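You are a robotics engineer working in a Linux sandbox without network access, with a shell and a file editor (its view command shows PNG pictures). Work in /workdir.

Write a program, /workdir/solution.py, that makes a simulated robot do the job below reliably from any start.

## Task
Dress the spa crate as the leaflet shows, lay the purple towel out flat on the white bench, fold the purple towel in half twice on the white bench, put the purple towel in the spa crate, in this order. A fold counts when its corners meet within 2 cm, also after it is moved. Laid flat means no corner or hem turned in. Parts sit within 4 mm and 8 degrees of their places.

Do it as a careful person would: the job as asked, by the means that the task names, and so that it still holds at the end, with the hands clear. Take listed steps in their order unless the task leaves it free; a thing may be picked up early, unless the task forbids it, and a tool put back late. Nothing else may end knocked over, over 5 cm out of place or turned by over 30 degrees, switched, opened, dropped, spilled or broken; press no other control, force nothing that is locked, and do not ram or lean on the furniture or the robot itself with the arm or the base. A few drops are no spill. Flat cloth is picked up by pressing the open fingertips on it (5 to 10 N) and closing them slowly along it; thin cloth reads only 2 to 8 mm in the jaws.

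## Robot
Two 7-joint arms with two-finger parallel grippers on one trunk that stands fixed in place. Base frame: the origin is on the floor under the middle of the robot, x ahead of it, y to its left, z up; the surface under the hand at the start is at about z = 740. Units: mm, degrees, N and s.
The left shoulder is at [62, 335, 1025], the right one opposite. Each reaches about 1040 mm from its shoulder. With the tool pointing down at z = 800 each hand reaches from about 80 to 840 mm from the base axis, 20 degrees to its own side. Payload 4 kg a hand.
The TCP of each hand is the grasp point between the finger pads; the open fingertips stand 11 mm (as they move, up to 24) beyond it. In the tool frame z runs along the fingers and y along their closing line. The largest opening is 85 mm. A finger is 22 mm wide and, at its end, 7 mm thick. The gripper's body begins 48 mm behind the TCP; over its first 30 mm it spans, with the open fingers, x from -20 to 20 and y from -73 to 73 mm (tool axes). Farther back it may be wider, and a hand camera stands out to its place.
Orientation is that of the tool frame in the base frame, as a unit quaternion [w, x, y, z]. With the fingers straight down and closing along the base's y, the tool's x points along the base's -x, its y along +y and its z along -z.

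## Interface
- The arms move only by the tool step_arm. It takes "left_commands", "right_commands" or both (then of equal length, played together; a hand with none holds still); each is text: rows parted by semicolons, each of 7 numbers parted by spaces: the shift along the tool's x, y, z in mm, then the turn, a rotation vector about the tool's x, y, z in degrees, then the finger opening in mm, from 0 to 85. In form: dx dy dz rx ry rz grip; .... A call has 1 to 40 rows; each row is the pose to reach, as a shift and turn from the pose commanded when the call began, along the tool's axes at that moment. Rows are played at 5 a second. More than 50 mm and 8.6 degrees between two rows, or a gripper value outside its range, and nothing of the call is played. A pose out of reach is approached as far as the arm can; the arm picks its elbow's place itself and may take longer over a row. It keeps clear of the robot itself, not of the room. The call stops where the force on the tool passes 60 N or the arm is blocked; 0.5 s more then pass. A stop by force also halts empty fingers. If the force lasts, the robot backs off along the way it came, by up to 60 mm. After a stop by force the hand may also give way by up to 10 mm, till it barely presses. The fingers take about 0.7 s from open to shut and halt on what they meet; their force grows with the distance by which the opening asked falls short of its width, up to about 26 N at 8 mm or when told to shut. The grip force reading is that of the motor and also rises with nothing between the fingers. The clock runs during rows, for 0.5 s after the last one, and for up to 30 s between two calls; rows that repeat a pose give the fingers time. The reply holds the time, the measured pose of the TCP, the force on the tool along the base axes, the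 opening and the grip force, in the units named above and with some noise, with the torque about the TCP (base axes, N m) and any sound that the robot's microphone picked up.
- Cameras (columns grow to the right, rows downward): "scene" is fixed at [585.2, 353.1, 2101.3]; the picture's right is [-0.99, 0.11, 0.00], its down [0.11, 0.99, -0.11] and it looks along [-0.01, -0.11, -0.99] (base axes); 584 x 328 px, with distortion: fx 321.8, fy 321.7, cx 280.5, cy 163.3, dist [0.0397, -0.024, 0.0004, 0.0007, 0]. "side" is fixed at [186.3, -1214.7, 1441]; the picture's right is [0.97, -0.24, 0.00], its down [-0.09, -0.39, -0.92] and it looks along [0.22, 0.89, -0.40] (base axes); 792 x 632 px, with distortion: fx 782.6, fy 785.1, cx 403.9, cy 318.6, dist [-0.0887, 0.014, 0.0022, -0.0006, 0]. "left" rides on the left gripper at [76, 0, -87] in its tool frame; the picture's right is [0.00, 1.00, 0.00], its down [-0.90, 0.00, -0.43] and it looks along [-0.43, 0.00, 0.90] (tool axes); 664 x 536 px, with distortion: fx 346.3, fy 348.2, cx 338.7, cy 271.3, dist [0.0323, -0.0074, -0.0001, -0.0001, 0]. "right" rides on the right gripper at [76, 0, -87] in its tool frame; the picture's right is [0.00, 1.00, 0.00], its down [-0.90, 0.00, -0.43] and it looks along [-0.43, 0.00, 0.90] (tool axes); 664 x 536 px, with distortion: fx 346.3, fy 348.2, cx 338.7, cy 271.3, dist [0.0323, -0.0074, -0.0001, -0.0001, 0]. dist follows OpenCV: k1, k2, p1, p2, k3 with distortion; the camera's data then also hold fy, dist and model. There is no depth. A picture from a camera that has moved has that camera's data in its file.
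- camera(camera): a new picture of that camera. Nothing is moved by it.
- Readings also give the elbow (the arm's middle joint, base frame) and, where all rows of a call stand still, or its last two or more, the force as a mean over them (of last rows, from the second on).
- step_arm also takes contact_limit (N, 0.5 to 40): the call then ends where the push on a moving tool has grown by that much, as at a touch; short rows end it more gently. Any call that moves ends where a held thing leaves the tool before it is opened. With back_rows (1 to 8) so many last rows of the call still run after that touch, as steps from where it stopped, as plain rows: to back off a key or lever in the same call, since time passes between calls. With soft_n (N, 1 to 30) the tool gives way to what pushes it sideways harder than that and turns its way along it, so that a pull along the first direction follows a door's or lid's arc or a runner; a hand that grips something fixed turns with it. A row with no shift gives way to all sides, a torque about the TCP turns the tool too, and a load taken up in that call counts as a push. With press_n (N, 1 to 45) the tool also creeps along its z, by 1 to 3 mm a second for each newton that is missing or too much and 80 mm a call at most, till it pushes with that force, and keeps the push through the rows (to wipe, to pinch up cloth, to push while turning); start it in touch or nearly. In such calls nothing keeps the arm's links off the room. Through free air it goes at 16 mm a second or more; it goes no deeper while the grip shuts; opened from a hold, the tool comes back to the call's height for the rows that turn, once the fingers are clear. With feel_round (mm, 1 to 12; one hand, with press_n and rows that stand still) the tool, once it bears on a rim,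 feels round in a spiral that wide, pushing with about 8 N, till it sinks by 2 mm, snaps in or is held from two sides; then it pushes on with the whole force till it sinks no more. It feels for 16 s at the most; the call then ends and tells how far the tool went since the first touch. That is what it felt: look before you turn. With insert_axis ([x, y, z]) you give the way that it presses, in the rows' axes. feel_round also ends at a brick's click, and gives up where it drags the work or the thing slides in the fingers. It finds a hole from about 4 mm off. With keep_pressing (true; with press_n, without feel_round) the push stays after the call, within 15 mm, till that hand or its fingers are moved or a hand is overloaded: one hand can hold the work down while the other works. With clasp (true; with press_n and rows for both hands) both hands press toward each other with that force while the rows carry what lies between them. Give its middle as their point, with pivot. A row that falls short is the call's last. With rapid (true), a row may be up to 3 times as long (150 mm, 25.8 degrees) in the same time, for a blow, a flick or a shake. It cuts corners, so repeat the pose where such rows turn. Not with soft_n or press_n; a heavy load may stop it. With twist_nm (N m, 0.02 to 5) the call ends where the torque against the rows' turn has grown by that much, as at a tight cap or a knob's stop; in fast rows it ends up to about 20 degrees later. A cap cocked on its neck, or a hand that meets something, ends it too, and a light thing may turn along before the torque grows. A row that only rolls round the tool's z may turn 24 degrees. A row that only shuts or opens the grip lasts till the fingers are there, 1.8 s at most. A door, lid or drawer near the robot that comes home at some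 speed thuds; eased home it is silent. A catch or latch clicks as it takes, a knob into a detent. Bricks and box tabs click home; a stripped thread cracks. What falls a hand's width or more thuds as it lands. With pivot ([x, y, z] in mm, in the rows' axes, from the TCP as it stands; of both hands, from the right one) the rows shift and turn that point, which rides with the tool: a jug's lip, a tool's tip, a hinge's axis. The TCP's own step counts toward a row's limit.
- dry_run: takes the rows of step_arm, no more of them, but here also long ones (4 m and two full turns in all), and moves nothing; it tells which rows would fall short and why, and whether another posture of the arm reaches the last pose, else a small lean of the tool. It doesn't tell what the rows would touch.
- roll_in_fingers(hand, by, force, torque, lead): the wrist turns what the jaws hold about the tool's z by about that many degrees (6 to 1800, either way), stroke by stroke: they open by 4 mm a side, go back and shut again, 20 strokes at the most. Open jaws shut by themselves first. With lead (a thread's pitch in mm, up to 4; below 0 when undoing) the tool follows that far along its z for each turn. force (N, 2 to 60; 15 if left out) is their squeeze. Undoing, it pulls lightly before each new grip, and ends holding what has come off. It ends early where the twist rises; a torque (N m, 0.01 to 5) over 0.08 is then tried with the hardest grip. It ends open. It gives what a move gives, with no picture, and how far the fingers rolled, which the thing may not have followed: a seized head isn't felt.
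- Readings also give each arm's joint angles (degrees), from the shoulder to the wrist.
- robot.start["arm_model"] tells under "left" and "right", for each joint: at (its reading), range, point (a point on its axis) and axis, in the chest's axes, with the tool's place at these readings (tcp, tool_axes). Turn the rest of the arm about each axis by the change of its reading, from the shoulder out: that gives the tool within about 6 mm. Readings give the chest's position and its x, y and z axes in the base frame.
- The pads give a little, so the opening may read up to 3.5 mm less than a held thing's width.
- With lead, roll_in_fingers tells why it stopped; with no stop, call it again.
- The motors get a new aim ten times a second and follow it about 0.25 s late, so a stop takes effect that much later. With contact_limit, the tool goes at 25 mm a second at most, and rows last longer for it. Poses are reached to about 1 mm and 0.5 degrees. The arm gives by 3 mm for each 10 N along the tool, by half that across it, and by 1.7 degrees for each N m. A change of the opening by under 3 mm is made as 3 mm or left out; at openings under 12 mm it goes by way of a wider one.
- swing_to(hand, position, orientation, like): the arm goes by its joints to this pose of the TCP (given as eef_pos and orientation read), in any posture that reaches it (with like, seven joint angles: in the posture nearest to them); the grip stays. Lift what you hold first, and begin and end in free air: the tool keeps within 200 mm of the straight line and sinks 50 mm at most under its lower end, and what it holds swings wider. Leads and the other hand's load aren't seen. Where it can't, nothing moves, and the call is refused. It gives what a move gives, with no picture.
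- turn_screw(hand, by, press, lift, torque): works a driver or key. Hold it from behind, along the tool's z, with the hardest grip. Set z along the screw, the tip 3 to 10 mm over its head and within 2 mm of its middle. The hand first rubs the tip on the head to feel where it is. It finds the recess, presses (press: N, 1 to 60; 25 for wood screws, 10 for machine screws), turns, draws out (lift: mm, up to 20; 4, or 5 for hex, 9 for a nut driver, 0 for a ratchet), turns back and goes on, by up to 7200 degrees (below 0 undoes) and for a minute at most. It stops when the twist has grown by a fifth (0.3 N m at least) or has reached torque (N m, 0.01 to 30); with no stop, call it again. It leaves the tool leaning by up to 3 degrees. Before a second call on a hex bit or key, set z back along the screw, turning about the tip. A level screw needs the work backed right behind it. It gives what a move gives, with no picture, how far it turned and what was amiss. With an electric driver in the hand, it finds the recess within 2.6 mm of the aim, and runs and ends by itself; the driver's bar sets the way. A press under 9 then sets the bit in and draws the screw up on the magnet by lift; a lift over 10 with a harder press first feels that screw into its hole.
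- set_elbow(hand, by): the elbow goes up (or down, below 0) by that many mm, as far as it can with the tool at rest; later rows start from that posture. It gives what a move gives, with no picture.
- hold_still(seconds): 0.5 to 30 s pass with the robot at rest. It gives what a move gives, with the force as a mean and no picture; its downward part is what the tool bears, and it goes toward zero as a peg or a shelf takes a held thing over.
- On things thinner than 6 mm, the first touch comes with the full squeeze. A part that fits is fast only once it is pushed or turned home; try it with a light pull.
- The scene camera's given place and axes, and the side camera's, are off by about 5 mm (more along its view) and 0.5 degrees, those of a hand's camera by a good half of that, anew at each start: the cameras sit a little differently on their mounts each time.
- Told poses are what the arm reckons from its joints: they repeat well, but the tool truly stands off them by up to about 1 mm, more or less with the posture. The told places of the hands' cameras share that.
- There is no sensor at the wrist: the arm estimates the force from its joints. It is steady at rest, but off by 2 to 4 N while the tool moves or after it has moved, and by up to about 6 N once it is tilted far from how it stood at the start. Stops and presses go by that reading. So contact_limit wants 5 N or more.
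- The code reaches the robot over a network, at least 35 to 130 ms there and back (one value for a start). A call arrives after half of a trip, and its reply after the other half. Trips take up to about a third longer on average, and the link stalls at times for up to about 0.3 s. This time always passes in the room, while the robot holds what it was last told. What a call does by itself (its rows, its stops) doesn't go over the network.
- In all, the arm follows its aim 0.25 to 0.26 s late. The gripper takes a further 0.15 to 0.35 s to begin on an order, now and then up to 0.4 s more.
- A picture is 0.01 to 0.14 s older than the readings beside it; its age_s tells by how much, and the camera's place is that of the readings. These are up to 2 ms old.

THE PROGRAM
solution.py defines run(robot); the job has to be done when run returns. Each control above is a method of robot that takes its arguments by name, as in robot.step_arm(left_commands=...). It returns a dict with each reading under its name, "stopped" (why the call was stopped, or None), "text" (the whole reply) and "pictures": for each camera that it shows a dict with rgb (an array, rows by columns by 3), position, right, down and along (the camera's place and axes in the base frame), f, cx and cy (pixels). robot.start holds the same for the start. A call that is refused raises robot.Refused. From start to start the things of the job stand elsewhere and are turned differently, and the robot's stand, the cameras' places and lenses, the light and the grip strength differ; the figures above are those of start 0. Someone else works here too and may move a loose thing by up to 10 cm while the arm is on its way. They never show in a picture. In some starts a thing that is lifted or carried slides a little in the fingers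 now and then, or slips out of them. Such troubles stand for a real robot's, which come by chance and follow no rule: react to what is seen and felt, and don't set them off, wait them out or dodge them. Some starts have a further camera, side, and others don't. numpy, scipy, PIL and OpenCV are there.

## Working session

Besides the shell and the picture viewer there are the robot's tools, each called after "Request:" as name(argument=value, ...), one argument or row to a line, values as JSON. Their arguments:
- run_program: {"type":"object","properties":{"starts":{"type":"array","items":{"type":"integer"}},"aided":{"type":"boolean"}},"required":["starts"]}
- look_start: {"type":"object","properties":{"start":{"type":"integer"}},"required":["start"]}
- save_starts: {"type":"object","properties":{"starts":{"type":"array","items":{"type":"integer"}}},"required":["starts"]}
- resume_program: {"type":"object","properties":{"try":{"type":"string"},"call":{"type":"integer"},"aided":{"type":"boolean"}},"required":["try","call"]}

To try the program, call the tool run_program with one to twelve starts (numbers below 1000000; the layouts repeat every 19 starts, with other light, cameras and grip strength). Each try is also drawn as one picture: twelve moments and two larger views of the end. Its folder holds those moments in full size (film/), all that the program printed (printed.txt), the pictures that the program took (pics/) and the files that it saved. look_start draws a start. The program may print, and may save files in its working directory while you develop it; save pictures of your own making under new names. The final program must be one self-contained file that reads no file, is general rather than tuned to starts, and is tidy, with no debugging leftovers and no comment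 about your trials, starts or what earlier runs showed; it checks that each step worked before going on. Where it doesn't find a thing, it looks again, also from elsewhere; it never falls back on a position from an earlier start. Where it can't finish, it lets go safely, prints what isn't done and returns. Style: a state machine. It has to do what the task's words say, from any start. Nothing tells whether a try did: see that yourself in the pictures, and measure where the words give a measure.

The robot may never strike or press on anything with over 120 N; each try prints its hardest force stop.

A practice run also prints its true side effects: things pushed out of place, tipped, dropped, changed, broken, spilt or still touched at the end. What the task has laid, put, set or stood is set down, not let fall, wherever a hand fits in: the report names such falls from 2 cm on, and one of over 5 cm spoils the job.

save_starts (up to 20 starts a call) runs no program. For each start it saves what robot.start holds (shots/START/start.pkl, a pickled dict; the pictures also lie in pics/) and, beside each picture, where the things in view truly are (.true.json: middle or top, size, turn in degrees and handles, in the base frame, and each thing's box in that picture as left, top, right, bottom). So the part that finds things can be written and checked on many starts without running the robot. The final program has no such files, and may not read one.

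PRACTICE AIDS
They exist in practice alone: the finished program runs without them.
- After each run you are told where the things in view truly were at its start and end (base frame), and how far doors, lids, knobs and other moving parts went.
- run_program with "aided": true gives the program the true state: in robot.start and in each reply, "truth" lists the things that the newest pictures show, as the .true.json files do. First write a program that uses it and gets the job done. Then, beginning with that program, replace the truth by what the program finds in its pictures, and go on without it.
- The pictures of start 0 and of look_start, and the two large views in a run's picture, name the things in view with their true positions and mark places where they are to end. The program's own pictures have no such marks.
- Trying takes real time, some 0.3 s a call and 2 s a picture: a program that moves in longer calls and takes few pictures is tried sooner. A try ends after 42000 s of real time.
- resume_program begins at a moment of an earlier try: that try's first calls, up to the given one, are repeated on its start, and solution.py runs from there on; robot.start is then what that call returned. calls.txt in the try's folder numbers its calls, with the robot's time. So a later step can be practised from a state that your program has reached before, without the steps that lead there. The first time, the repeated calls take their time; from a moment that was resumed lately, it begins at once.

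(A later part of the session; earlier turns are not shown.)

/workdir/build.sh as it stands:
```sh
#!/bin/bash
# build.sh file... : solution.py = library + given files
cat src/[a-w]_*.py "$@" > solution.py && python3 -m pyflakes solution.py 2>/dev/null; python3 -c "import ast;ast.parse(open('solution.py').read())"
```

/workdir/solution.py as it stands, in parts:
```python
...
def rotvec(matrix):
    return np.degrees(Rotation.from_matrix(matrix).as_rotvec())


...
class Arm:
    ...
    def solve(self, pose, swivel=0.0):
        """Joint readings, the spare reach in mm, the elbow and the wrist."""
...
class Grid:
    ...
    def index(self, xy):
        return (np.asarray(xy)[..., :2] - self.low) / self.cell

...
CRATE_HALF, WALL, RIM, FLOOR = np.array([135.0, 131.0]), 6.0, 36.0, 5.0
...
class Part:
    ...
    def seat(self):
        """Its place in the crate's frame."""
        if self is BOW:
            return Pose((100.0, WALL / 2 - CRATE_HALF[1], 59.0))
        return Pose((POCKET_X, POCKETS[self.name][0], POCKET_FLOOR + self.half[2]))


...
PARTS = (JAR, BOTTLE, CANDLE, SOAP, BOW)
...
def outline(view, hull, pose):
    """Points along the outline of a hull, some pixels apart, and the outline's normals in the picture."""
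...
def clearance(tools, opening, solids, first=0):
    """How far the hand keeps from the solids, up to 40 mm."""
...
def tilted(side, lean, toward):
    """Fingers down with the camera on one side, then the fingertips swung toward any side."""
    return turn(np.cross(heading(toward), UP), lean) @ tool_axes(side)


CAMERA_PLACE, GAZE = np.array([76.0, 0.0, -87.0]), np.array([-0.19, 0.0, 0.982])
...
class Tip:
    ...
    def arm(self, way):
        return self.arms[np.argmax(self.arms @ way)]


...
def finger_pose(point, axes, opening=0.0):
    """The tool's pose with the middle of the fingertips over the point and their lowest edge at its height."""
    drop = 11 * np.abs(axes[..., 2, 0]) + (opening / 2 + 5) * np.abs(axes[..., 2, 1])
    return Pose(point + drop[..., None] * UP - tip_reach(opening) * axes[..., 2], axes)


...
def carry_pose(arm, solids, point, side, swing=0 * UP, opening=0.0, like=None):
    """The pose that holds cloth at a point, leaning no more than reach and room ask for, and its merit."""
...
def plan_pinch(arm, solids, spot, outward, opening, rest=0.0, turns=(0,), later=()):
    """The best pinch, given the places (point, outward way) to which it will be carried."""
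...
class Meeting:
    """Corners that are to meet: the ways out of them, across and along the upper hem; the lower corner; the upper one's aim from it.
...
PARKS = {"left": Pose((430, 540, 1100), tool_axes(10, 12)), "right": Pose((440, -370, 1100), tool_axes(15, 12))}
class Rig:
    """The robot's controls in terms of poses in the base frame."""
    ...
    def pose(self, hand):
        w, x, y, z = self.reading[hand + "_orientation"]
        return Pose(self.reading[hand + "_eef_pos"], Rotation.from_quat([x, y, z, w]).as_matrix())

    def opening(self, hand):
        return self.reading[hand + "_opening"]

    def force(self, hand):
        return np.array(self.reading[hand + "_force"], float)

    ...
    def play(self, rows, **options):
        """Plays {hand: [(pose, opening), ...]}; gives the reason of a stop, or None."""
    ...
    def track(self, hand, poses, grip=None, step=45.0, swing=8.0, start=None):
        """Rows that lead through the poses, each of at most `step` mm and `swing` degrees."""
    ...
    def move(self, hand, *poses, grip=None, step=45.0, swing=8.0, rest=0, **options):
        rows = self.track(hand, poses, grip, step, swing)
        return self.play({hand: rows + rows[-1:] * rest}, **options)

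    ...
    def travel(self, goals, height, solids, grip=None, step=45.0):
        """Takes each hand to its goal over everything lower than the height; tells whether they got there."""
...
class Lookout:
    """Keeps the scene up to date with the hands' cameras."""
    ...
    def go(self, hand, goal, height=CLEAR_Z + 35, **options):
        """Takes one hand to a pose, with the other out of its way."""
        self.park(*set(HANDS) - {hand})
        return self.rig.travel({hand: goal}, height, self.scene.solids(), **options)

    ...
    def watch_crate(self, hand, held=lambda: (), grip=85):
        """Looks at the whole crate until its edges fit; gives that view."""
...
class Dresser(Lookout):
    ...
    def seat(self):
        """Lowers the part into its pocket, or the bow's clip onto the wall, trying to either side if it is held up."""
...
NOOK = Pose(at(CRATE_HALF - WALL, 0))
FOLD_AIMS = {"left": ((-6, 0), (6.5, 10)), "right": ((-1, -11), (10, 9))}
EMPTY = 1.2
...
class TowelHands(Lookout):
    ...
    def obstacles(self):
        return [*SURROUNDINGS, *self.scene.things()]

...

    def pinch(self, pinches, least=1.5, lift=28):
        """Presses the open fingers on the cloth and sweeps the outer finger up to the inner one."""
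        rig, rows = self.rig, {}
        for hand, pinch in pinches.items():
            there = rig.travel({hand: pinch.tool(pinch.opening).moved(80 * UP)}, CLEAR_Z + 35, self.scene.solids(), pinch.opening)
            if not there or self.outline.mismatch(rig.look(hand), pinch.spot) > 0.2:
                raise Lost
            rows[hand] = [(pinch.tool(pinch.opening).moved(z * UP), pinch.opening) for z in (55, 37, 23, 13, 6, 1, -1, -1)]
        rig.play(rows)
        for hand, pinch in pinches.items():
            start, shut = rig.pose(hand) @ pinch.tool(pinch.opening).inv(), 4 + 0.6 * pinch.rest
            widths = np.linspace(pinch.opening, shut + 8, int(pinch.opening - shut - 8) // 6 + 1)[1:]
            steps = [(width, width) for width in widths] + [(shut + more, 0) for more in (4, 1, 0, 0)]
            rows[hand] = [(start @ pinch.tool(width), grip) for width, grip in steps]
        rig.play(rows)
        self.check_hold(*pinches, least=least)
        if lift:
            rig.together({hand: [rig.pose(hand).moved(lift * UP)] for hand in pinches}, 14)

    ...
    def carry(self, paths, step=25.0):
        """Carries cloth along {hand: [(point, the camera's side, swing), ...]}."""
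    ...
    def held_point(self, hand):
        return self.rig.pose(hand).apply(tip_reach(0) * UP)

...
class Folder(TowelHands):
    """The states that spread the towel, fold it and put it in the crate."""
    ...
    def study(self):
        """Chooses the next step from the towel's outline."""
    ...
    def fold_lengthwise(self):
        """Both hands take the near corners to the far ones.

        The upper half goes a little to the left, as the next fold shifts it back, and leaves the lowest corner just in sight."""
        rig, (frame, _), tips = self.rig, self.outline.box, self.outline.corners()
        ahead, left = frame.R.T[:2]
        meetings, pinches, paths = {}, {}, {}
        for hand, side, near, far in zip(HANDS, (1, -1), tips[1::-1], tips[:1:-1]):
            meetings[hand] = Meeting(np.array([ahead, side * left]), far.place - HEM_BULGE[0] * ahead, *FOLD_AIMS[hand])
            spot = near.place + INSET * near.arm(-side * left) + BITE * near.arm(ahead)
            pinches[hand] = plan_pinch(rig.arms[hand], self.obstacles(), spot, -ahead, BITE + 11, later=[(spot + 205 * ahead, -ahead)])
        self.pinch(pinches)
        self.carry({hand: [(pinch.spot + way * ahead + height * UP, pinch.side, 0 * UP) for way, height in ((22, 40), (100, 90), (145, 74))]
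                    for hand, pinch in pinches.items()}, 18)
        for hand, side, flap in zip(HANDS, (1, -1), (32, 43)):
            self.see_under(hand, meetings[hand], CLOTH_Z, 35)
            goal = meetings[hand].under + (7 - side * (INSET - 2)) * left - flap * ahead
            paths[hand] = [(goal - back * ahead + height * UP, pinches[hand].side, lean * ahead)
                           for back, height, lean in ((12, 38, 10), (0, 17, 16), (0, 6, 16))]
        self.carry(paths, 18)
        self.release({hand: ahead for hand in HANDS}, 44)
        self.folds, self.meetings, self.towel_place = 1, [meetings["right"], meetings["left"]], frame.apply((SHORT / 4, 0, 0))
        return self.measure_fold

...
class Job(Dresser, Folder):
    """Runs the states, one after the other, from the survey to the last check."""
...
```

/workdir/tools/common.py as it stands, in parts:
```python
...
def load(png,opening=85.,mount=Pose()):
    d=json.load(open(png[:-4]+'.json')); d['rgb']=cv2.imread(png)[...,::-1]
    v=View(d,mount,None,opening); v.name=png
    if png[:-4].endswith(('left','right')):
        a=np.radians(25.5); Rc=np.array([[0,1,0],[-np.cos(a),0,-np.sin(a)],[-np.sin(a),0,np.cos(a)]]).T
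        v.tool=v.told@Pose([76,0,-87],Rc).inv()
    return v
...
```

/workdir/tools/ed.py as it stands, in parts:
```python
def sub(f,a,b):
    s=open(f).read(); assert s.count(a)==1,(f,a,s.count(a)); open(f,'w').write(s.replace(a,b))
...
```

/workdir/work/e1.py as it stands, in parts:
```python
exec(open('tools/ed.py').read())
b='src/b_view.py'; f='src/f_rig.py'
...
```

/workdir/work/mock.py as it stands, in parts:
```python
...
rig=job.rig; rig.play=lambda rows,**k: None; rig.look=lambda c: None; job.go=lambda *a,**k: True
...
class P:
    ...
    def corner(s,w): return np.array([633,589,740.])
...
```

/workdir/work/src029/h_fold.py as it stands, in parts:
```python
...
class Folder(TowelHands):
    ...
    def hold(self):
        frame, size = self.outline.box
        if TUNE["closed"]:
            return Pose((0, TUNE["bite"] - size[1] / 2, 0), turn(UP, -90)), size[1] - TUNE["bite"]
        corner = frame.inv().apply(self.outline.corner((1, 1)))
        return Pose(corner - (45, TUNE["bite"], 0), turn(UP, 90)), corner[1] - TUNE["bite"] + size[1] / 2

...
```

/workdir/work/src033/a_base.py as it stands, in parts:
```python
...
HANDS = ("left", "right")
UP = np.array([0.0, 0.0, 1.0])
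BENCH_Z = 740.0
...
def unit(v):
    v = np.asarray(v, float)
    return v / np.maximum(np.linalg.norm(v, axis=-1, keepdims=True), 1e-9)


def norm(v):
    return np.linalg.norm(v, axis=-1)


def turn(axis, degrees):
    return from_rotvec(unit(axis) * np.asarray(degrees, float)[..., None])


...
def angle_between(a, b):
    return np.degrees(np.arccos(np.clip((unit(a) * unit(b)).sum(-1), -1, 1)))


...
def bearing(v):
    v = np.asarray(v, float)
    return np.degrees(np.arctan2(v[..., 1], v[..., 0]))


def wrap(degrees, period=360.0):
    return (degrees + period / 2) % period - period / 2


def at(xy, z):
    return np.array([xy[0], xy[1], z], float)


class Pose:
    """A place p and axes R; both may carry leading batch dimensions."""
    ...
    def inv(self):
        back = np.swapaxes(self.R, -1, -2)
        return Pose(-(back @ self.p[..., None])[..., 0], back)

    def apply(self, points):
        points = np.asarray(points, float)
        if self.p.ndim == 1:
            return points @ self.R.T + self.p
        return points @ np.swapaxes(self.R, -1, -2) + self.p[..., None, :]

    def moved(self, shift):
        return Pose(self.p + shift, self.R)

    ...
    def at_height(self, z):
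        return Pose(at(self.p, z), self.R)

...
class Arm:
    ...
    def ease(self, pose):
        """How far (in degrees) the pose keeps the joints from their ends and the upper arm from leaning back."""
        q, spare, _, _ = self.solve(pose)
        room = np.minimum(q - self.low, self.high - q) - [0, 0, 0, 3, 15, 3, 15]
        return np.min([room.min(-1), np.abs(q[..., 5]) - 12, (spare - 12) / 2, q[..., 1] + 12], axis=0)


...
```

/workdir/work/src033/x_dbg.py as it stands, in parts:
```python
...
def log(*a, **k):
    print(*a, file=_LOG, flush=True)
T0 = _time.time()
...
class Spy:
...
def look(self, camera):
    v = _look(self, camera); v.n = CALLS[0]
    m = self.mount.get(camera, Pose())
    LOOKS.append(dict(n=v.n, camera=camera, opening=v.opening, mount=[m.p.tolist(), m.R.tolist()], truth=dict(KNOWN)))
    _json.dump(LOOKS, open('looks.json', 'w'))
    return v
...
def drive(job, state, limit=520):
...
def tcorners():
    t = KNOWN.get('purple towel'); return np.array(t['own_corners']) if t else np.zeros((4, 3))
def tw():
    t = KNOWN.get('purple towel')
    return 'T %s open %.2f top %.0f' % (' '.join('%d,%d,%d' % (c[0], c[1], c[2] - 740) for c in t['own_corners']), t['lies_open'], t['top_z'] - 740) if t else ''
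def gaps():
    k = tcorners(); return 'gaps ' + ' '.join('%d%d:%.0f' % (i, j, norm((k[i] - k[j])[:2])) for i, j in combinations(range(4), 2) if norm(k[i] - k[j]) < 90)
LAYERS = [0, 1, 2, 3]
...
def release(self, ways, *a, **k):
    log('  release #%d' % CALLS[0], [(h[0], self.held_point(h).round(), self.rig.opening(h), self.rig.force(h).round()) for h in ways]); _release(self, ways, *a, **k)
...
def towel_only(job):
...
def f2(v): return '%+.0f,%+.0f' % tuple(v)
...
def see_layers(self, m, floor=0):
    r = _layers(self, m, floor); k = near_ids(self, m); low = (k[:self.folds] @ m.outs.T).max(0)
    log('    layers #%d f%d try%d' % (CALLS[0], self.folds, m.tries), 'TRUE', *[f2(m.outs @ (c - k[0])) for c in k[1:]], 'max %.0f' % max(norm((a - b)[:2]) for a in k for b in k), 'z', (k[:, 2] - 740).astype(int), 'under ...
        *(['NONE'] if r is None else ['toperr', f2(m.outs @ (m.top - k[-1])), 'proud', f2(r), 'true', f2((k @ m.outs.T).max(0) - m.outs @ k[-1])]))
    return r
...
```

```bash
cd /workdir && cp exp.py work/exp032.py && python - <<'E'
exec(open('tools/ed.py').read())
sub(h,'FOLD_AIMS = {"left": ((-6, 0), (6.5, 10)), "right": ((-1, -11), (10, 9))}','FOLD_AIMS = {"left": ((-3, 0), (7, 9)), "right": ((0, -11), (8, 9))}')
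sub(h,'zip(HANDS, (1, -1), (32, 43))','zip(HANDS, (1, -1), (29, 43))')
sub(h,'def pinch(self, pinches, least=1.5, lift=28):','def pinch(self, pinches, least=1.5, lift=28, squeeze=0):')
sub(h,'[(shut + more, 0) for more in (4, 1, 0, 0)]','[(shut + more, squeeze) for more in (4, 1, 0, 0)]')
E
cat > exp.py <<'E'
STARTS = [400, 401, 402, 403, 404, 405, 407, 408, 409, 411, 415, 416]
def run(robot):
    job = Job(Spy(robot)); rig = job.rig; arm = rig.arms['left']; K = STARTS.index(START); N = Counter(); HOME = []
    job.count = lambda *a: None; job.tries["folding the towel"] = 12
    def rec(kind, **k): open('rec.jsonl', 'a').write(_json.dumps(dict(kind=kind, n=CALLS[0], trial=N['s'], **k), default=lambda a: np.round(a, 2).tolist()) + '\n')
    def stage(name, R):
        rig.look('scene'); k = (tcorners()[LAYERS] - job.held_point('left')) @ R
        log('  HELD', name, *['%.0f,%.0f,%.0f' % tuple(c) for c in k], 'r%.1f f%.0f' % (rig.opening('left'), rig.reading['left_gripper_force']))
        rec('held', name=name, k=k, r=rig.opening('left'))
    def feel(m, floor):
        sides = bearing(m.outs[0]) + np.arange(0, 360, 90)
        options = [carry_pose(arm, job.obstacles(), at(m.top - 20 * m.outs.sum(0), BENCH_Z + floor + 11), s) for s in sides]
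        R = max(options, key=lambda o: o[1] - 0.03 * angle_between(o[0].R[:, 0], rig.pose('left').R[:, 0]))[0].R
        half = np.abs(m.outs @ R[:, :2]) @ (11, 7); before = tcorners()[LAYERS]; hs = []; spots = [(55, 55), (18, 45), (8, 45), (45, 18), (45, 8), (14, 14)]
        for i, s in enumerate(spots):
            tool = finger_pose(at(m.top + (half - s) @ m.outs, BENCH_Z + floor + 11), R)
            if i == 0 and not job.go('left', tool.moved(70 * UP), grip=0): log('  FEEL unreachable'); return
            here = rig.pose('left'); up = tool.moved(38 * UP)
            rows = rig.track('left', [here.at_height(max(here.p[2], up.p[2])), up, tool.moved(14 * UP)], step=25) + rig.track('left', [tool], step=7, start=tool.moved(14 * UP))
            rig.play({'left': rows + rows[-1:] * 2}); hs.append((11 + rig.pose('left').p[2] - tool.p[2], rig.force('left')[2]))
        rig.move('left', rig.pose('left').moved(20 * UP), rig.pose('left').moved(90 * UP), step=25); rig.look('scene')
        k = tcorners()[LAYERS]; lag = (m.top - before) @ m.outs.T
        log('  FEEL lean %.0f' % angle_between(R[:, 2], -UP), 'h', np.array(hs)[:, 0], 'F', np.array(hs)[:, 1].round(), 'lags', *[f2(l) for l in lag], 'moved', *[f2(m.outs @ d) for d in k - before], 'z', (k[:, 2] - 740 - floor).round())
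        rec('feel', hs=hs, lag=lag, before=before, after=k, floor=floor, R=R, outs=m.outs)
    def slanted(m, floor):
        target = at(m.top - 10 * m.outs.sum(0), BENCH_Z + floor + 10)
        for out in m.outs:
            side, lean, toward = np.array(list(product(np.arange(0.0, 360, 20), (0, 12, 24, 36, 48), np.arange(0.0, 360, 30)))).T
            axes = tilted(side, lean, toward); gaze = axes @ GAZE; tools = Pose(target - 230 * gaze - axes @ CAMERA_PLACE, axes)
            want = unit(-unit(out + 0.3 * m.outs.sum(0)) - UP)
            merit = np.minimum(arm.ease(tools), 18) * 2 + 5 * np.minimum(clearance(tools, 85, job.scene.solids()), 20) - 0.8 * angle_between(gaze, want)
            job.go('left', tools[merit.argmax()], grip=85); rig.look('left'); log('  SLANT #%d %.0f' % (CALLS[0], angle_between(gaze[merit.argmax()], want)))
            rec('slant', top=m.top, outs=m.outs, k=tcorners()[LAYERS], floor=floor)
    def layers(m, floor, word):
        proud = job.see_layers(m, floor); rec('layers', word=word, top=m.top, outs=m.outs, under=m.under, k=tcorners()[LAYERS], floor=floor, proud=proud); return proud
    def trial(crate):
        v = (K + N['s']) % 4; inset, squeeze = (50, 73)[v & 1], (0, 15.5)[v >> 1]; N['s'] += 1
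        frame, size = job.outline.box; corner = frame.inv().apply(job.outline.corner((1, 1))); hold = Pose((-inset, -64, 0), turn(UP, 90))
        start, depth = frame @ hold.moved(corner), corner[1] + hold.p[1] + size[1] / 2; before = tcorners()[LAYERS]
        if not HOME: HOME.append(frame @ Pose(corner))
        log('VAR inset %d squeeze %d' % (inset, squeeze), 'CRATE' if crate else 'bench')
        if crate: job.watch_crate('left')
        base = job.scene.crate @ NOOK @ Pose((-26, -13, FLOOR), turn(UP, -7 * (inset == 50))) if crate else HOME[0]
        goal, solids = base @ hold, job.obstacles()
        later = [(goal.apply(point), goal.R[:, 0]) for point in ((0, 0, 15), (-depth, 0, depth + 170))]
        pinch = plan_pinch(arm, solids, start.p, start.R[:, 0], 77, 18, later=later)
        job.pinch({'left': pinch}, least=0, squeeze=squeeze); stage('lift', start.R)
        job.carry({'left': [(start.apply((70 - depth, 0, depth + more)), pinch.side, 0 * UP) for more in (0, 175 if crate else 70)]}, 20); stage('hang', start.R)
        side = pinch.side + wrap(goal.yaw - start.yaw)
        if crate:
            rig.travel({'left': carry_pose(arm, solids, goal.apply((12 - depth, 0, depth + 170)), side)[0]}, 0, solids, step=25); stage('over', goal.R)
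        stations = (depth - 12, depth + 55, 0), (depth - 12, depth + 8, 0), (depth - 48, depth - 22, 0), (48, 60, 0), (6, 28, -8), (0, 13, -8)
        job.carry({'left': [(goal.apply((-back, 0, height)), side, lean * goal.R[:, 0]) for back, height, lean in stations]}, 15); stage('down', goal.R)
        job.release({'left': goal.R[:, 0]}, 52, 14); job.towel_place = goal.apply((-50, 0, 0)); floor = FLOOR * crate
        m = Meeting(base.R.T[1::-1], at(base.apply((-5, -10, 0)), BENCH_Z)); proud = layers(m, floor, 'laid')
        k = tcorners()[LAYERS]; a, b = (before - before[0]) @ frame.R[:, 1::-1], (k - k[0]) @ base.R[:, 1::-1]
        log('  CHANGE', *[f2(d) for d in (b - a)[1:]], 'corner', f2((k[3] - base.p) @ m.outs.T)); rec('change', inset=inset, squeeze=squeeze, crate=crate, a=a, b=b, z=k[:, 2] - 740 - floor)
        if proud is None: m.top = at(k[3], BENCH_Z)
        if crate or N['s'] == 1: slanted(m, floor)
        feel(m, floor)
        if not crate: return job.study
        nook = job.scene.crate @ NOOK; m.outs = nook.R.T[1::-1]; layers(m, floor, 'felt'); out = m.outs.sum(0)
        way = m.outs @ (nook.apply((-3, -3, 0)) - m.top); spot = m.top - 70 * out + (FLOOR + 14) * UP
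        legs = [np.array([min(way[0] - 12, 0), way[1]]) @ m.outs, way @ m.outs]
        options = [carry_pose(arm, job.obstacles(), spot + legs[1], bearing(out) + s, opening=36) for s in (0, 180)]
        tool = finger_pose(spot, max(options, key=lambda o: o[1] - 0.03 * angle_between(o[0].R[:, 0], rig.pose('left').R[:, 0]))[0].R, 36)
        def nook_log(word):
            rig.look('scene'); k = nook.inv().apply(tcorners()[LAYERS])
            log('  NOOK', word, 'max %.0f' % max(norm((a - b)[:2]) for a in k for b in k), *['%.0f,%.0f,%.0f' % (c[1], c[0], c[2] - 5) for c in k])
        nook_log('laid')
        if job.go('left', tool.moved(70 * UP), grip=36):
            rig.move('left', tool.moved(20 * UP), step=20)
            rig.move('left', tool, tool.moved(legs[0]), step=4, rest=1); nook_log('across')
            rig.move('left', tool.moved(legs[1]), step=4, rest=1); nook_log('along')
            rig.move('left', *(tool.moved(legs[1] + z * UP) for z in (8, 25, 80)), step=25); nook_log('free')
        m.under = nook.apply((-15, -15, 0)); layers(m, floor, 'squared')
    def stow():
        k = tcorners(); gap = max(norm((a - b)[:2]) for a in k for b in k); late = _time.time() - T0
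        crate = N['s'] >= 4 or gap > 27 or late > 3900
        def stow_trial(): return trial(crate)
        return stow_trial
    job.stow = stow
    start = towel_only(job); study = job.study
    def limited():
        state = study()
        return None if (_time.time() - T0 > 3000 or N['s']) and state.__name__ in ('hang', 'spread') else state
    limited.__name__ = 'study'; job.study = limited
    over = job.start_over
    def start_over():
        if job.folds == 2: job.meetings = []; return job.study
        return over() if _time.time() - T0 < 2500 else None
    job.start_over = start_over
    drive(job, start, 4600); log('END t=%.0f real=%.0f' % (job.rig.robot.t, _time.time() - T0), tw(), gaps())
E
./build.sh src/x_dbg.py exp.py && python tools/names.py | grep -v unused; python -c "import ast;ast.parse(open('solution.py').read())"; cat work/mock.py | head -60; sed -n '/^def tool_axes/,/^def tip_reach/p' src/a_base.py
```

```text
exec(''.join(open('src/'+f).read() for f in 'a_base.py b_view.py c_crate.py d_parts.py e_plan.py e_towel.py f_rig.py g_dress.py h_fold.py y_run.py'.split()))
import pickle
print(type(CRATE_HALF))
class R: pass
r=R(); r.start=pickle.load(open('shots/0/start.pkl','rb')); job=Job(r); sc=job.scene
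sc.crate=Pose((520,110,740),turn(UP,160)); sc.seated={p:p.seat() for p in PARTS}
rig=job.rig; rig.play=lambda rows,**k: None; rig.look=lambda c: None; job.go=lambda *a,**k: True
job.watch_crate=lambda *a: None
def layers(m,floor=0): m.top=m.under-m.outs.sum(0)*10; return np.array([12.,5.])
job.see_layers=layers; job.folds=2
print(job.square_up().__name__)
class O:
    rim=np.array([[520,110,740.]]); box=(None,(150,200))
    def is_folded(s,n): return True
job.see_towel=lambda: O(); job.stowed=True
print(job.check_stowed().__name__)
job.folds=1; m=Meeting(np.eye(3)[:2],np.array([600,400,740.]),(-1,1)); job.meetings=[m]
print(job.measure_fold().__name__, m.miss)
job.pinch=lambda *a,**k: None; job.carry=lambda *a,**k: None; job.see_under=lambda *a: True; job.release=lambda *a: None
rig.reading['left_opening']=6.5
for _ in range(2): job.lay_again(); print(m.flap,m.height,m.relaid)
job.folds=2; print(job.measure_fold().__name__)
job.folds=1; m=Meeting(np.eye(3)[:2],np.array([600,400,740.]),*FOLD_AIMS['left']); job.meetings=[m]; print(job.measure_fold().__name__, m.miss)
class P:
    box=(Pose((560,480,740)),np.array([147.,218])); 
    def corner(s,w): return np.array([633,589,740.])
job.outline=P(); rig.reading['left_opening']=9.5; print(job.stow().__name__, job.undone())
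def tool_axes(side, lean=0.0):
    """Fingers down, the camera on the side `side` (degrees), the fingertips swung that way by `lean`."""
    side, lean = np.broadcast_arrays(np.asarray(side, float), np.radians(lean))
    out, c, s = heading(side), np.cos(lean)[..., None], np.sin(lean)[..., None]
    x, z = c * out + s * UP, s * out - c * UP
    return np.stack([x, np.cross(z, x), z], -1)


def box_corners(low, high):
    return np.array(list(product(*zip(low, high))), float)


def between(a, b, share):
    return Pose(a.p + (b.p - a.p) * share, a.R @ from_rotvec(rotvec(a.R.T @ b.R) * share))


# ---------------------------------------------------------------- the arms

class Arm:
    """Shoulder, elbow and wrist of one arm, for telling which poses it reaches with ease."""

    def __init__(self, model, chest):
        point, axis = np.array(model["point"]), np.array(model["axis"])
        self.shoulder = at(point[0], point[1][2]) + chest
        self.upper = norm(point[3] - point[1])
        self.lower = norm(point[5] - point[3])
        self.hand = norm(np.array(model["tcp"]) - point[5])
        self.low, self.high = np.array(model["range"]).T
        links = [UP, point[3] - point[1], point[5] - point[3], np.array(model["tcp"]) - point[5]]
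        self.sign = np.ones(7)
        self.sign[::2] = [np.sign(a @ link) for a, link in zip(axis[::2], links)]

    def solve(self, pose, swivel=0.0):
        """Joint readings, the spare reach in mm, the elbow and the wrist."""
        wrist = pose.p - self.hand * pose.R[..., 2]
        span = wrist - self.shoulder
        length = norm(span)
        spare = self.upper + self.lower - length
        length = np.clip(length, 150.0, self.upper + self.lower - 0.5)[..., None]
        along = unit(span)
        side = unit(np.cross(UP, along))
        rise = np.cross(along, side)
        s = np.radians(swivel)
        foot = (self.upper ** 2 - self.lower ** 2 + length ** 2) / (2 * length)
        bulge = np.cos(s) * rise + np.sin(s) * side
        upper = foot * along + np.sqrt(self.upper ** 2 - foot ** 2) * bulge
        hinge = np.cross(bulge, along)
        u, f, z = unit(upper), unit(length * along - upper), pose.R[..., 2]

        def angle(a, b, about):
            return np.degrees(np.arctan2((np.cross(a, b) * about).sum(-1), (a * b).sum(-1)))

        lift = unit(np.cross(UP, u) + 1e-3 * side)
        lift = lift * np.sign((lift * side).sum(-1, keepdims=True) + 1e-9)
        bend = unit(np.cross(f, z) + 1e-6 * hinge)
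        q = np.stack([bearing(np.cross(lift, UP)), angle(UP, u, lift), angle(lift, hinge, u), angle(u, f, hinge),
                      angle(hinge, bend, f), angle(f, z, bend), angle(bend, -pose.R[..., 1], z)], -1)
        return q * self.sign, spare, self.shoulder + upper, wrist

    def ease(self, pose):
        """How far (in degrees) the pose keeps the joints from their ends and the upper arm from leaning back."""
        q, spare, _, _ = self.solve(pose)
        room = np.minimum(q - self.low, self.high - q) - [0, 0, 0, 3, 15, 3, 15]
        return np.min([room.min(-1), np.abs(q[..., 5]) - 12, (spare - 12) / 2, q[..., 1] + 12], axis=0)


def tip_reach(opening):
```

```bash
cd /workdir && cat > work/mock2.py <<'E'
import os,sys,pickle,shutil
d='/workdir/work/099_start%s'%sys.argv[1]; shutil.rmtree(d,ignore_errors=True); os.makedirs(d); os.chdir(d)
exec(open('/workdir/solution.py').read())
class R:
    start=pickle.load(open('/workdir/shots/0/start.pkl','rb'))
    class Refused(Exception): pass
def play(self,rows,**k):
    for hand,tr in rows.items():
        last=self.pose(hand)
        for p,g in tr:
            assert norm(p.p-last.p)<50.1 and norm(rotvec(last.R.T@p.R))<8.7 and 0<=g<=85,(hand,p.p,last.p,g); last=p
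        x,y,z,w=Rotation.from_matrix(last.R).as_quat(); self.reading[hand+'_eef_pos']=last.p; self.reading[hand+'_orientation']=[w,x,y,z]
        self.grip[hand]=g; self.reading[hand+'_opening']=max(g,13.); self.reading[hand+'_joint angles']=self.arms[hand].solve(last)[0]
    self.robot.t+=0.5+0.2*max(map(len,rows.values()))
Rig.play=play; Rig.look=lambda s,c: None; Rig.raise_elbows=lambda *a: None
class P:
    box=(Pose((560,480,740)),np.array([147.,218]))
    def corner(s,w): return np.array([633,589,740.])
    def mismatch(*a): return 0
KNOWN['purple towel']=dict(own_corners=[[633,589,743],[630,585,748],[635,583,754],[629,590,761]],lies_open=.25,top_z=765,centre=[560,480,750])
def layers(self,m,floor=0): m.top=m.under.copy(); return np.array([5.,2.])
Folder.see_layers=layers; Lookout.watch_crate=lambda *a: None; Lookout.crate_has_moved=lambda *a: False
def towel_only(job):
    sc=job.scene; sc.crate=Pose((520,110,740),turn(UP,float(sys.argv[2]))); sc.seated={p:p.seat() for p in PARTS}; job.folds=2; job.outline=P()
    KNOWN['spa crate']=dict(centre=[520,110,758],yaw=float(sys.argv[2]))
    job.rig.play({h:job.rig.track(h,[PARKS[h]]) for h in HANDS}) if False else None
    return lambda: job.stow
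Folder.study=lambda s: s.stow
run(R()); print(open('log.txt').read()[-2600:])
E
time python work/mock2.py 401 100 | cut -c1-170
```

```text
,-50,-11 60,-47,-6 58,-52,0 65,-46,7 r15.5 f0
  release #0 [('l', array([583., 525., 754.]), 15.5, array([0., 0., 0.]))]
  CHANGE +0,+0 +0,+0 +0,+0 corner +1,-4
  FEEL lean 0 h [11. 11. 11. 11. 11. 11.] F [0. 0. 0. 0. 0. 0.] lags -10,-5 -6,-2 -4,-7 -11,-1 moved +0,+0 +0,+0 +0,+0 +0,+0 z [ 3.  8. 14. 21.]
stow #0 t=87 real=1  
stow_trial #0 t=87 real=1  
VAR inset 73 squeeze 15 bench
  pinch #0 ['l [560. 525.] c1@92 lean 0/28 m-1'] [15.5]
  HELD lift 57,-73,-30 53,-70,-25 51,-75,-19 58,-69,-12 r15.5 f0
  HELD hang 148,-73,-221 144,-70,-216 142,-75,-210 149,-69,-203 r15.5 f0
  HELD down 64,-73,-11 60,-70,-6 58,-75,0 65,-69,7 r15.5 f0
  release #0 [('l', array([560., 525., 754.]), 15.5, array([0., 0., 0.]))]
  CHANGE +0,+0 +0,+0 +0,+0 corner +1,-4
  FEEL lean 0 h [11. 11. 11. 11. 11. 11.] F [0. 0. 0. 0. 0. 0.] lags -10,-5 -6,-2 -4,-7 -11,-1 moved +0,+0 +0,+0 +0,+0 +0,+0 z [ 3.  8. 14. 21.]
stow #0 t=124 real=1  
stow_trial #0 t=124 real=1  
VAR inset 50 squeeze 0 bench
  pinch #0 ['l [583. 525.] c1@76 lean 0/28 m-1'] [13.0]
  HELD lift 57,-50,-30 53,-47,-25 51,-52,-19 58,-46,-12 r13.0 f0
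  HELD hang 148,-50,-221 144,-47,-216 142,-52,-210 149,-46,-203 r13.0 f0
  HELD down 64,-50,-11 60,-47,-6 58,-52,0 65,-46,7 r13.0 f0
  release #0 [('l', array([583., 525., 754.]), 13.0, array([0., 0., 0.]))]
  CHANGE +0,+0 +0,+0 +0,+0 corner +1,-4
  FEEL lean 0 h [11. 11. 11. 11. 11. 11.] F [0. 0. 0. 0. 0. 0.] lags -10,-5 -6,-2 -4,-7 -11,-1 moved +0,+0 +0,+0 +0,+0 +0,+0 z [ 3.  8. 14. 21.]
stow #0 t=160 real=1  
stow_trial #0 t=160 real=1  
VAR inset 73 squeeze 0 CRATE
  pinch #0 ['l [560. 525.] c1@92 lean 0/28 m-1'] [13.0]
  HELD lift 57,-73,-30 53,-70,-25 51,-75,-19 58,-69,-12 r13.0 f0
  HELD hang 148,-73,-326 144,-70,-321 142,-75,-315 149,-69,-308 r13.0 f0
  HELD over -100,-422,-327 -97,-419,-322 -101,-416,-316 -97,-424,-309 r13.0 f0
  HELD down -242,-422,-15 -239,-419,-10 -243,-416,-4 -239,-424,3 r13.0 f0
  release #0 [('l', array([468., 131., 758.]), 13.0, array([0., 0., 0.]))]
  CHANGE +8,-0 +5,-8 +3,+6 corner -303,+351
  SLANT #0 17
  SLANT #0 6
  FEEL lean 5 h [11. 11. 11. 11. 11. 11.] F [0. 0. 0. 0. 0. 0.] lags +296,-354 +293,-351 +297,-348 +293,-356 moved +0,+0 +0,+0 +0,+0 +0,+0 z [-2.  3.  9. 16.]
  NOOK laid max 9 -319,323,-2 -316,320,3 -320,317,9 -316,325,16
  NOOK across max 9 -319,323,-2 -316,320,3 -320,317,9 -316,325,16
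  NOOK along max 9 -319,323,-2 -316,320,3 -320,317,9 -316,325,16
  NOOK free max 9 -319,323,-2 -316,320,3 -320,317,9 -316,325,16
END t=228 real=2 T 633,589,3 630,585,8 635,583,14 629,590,21 open 0.25 top 25 gaps 01:5 02:6 03:4 12:5 13:5 23:9

real	0m2.209s
user	0m2.204s
sys	0m0.097s
```

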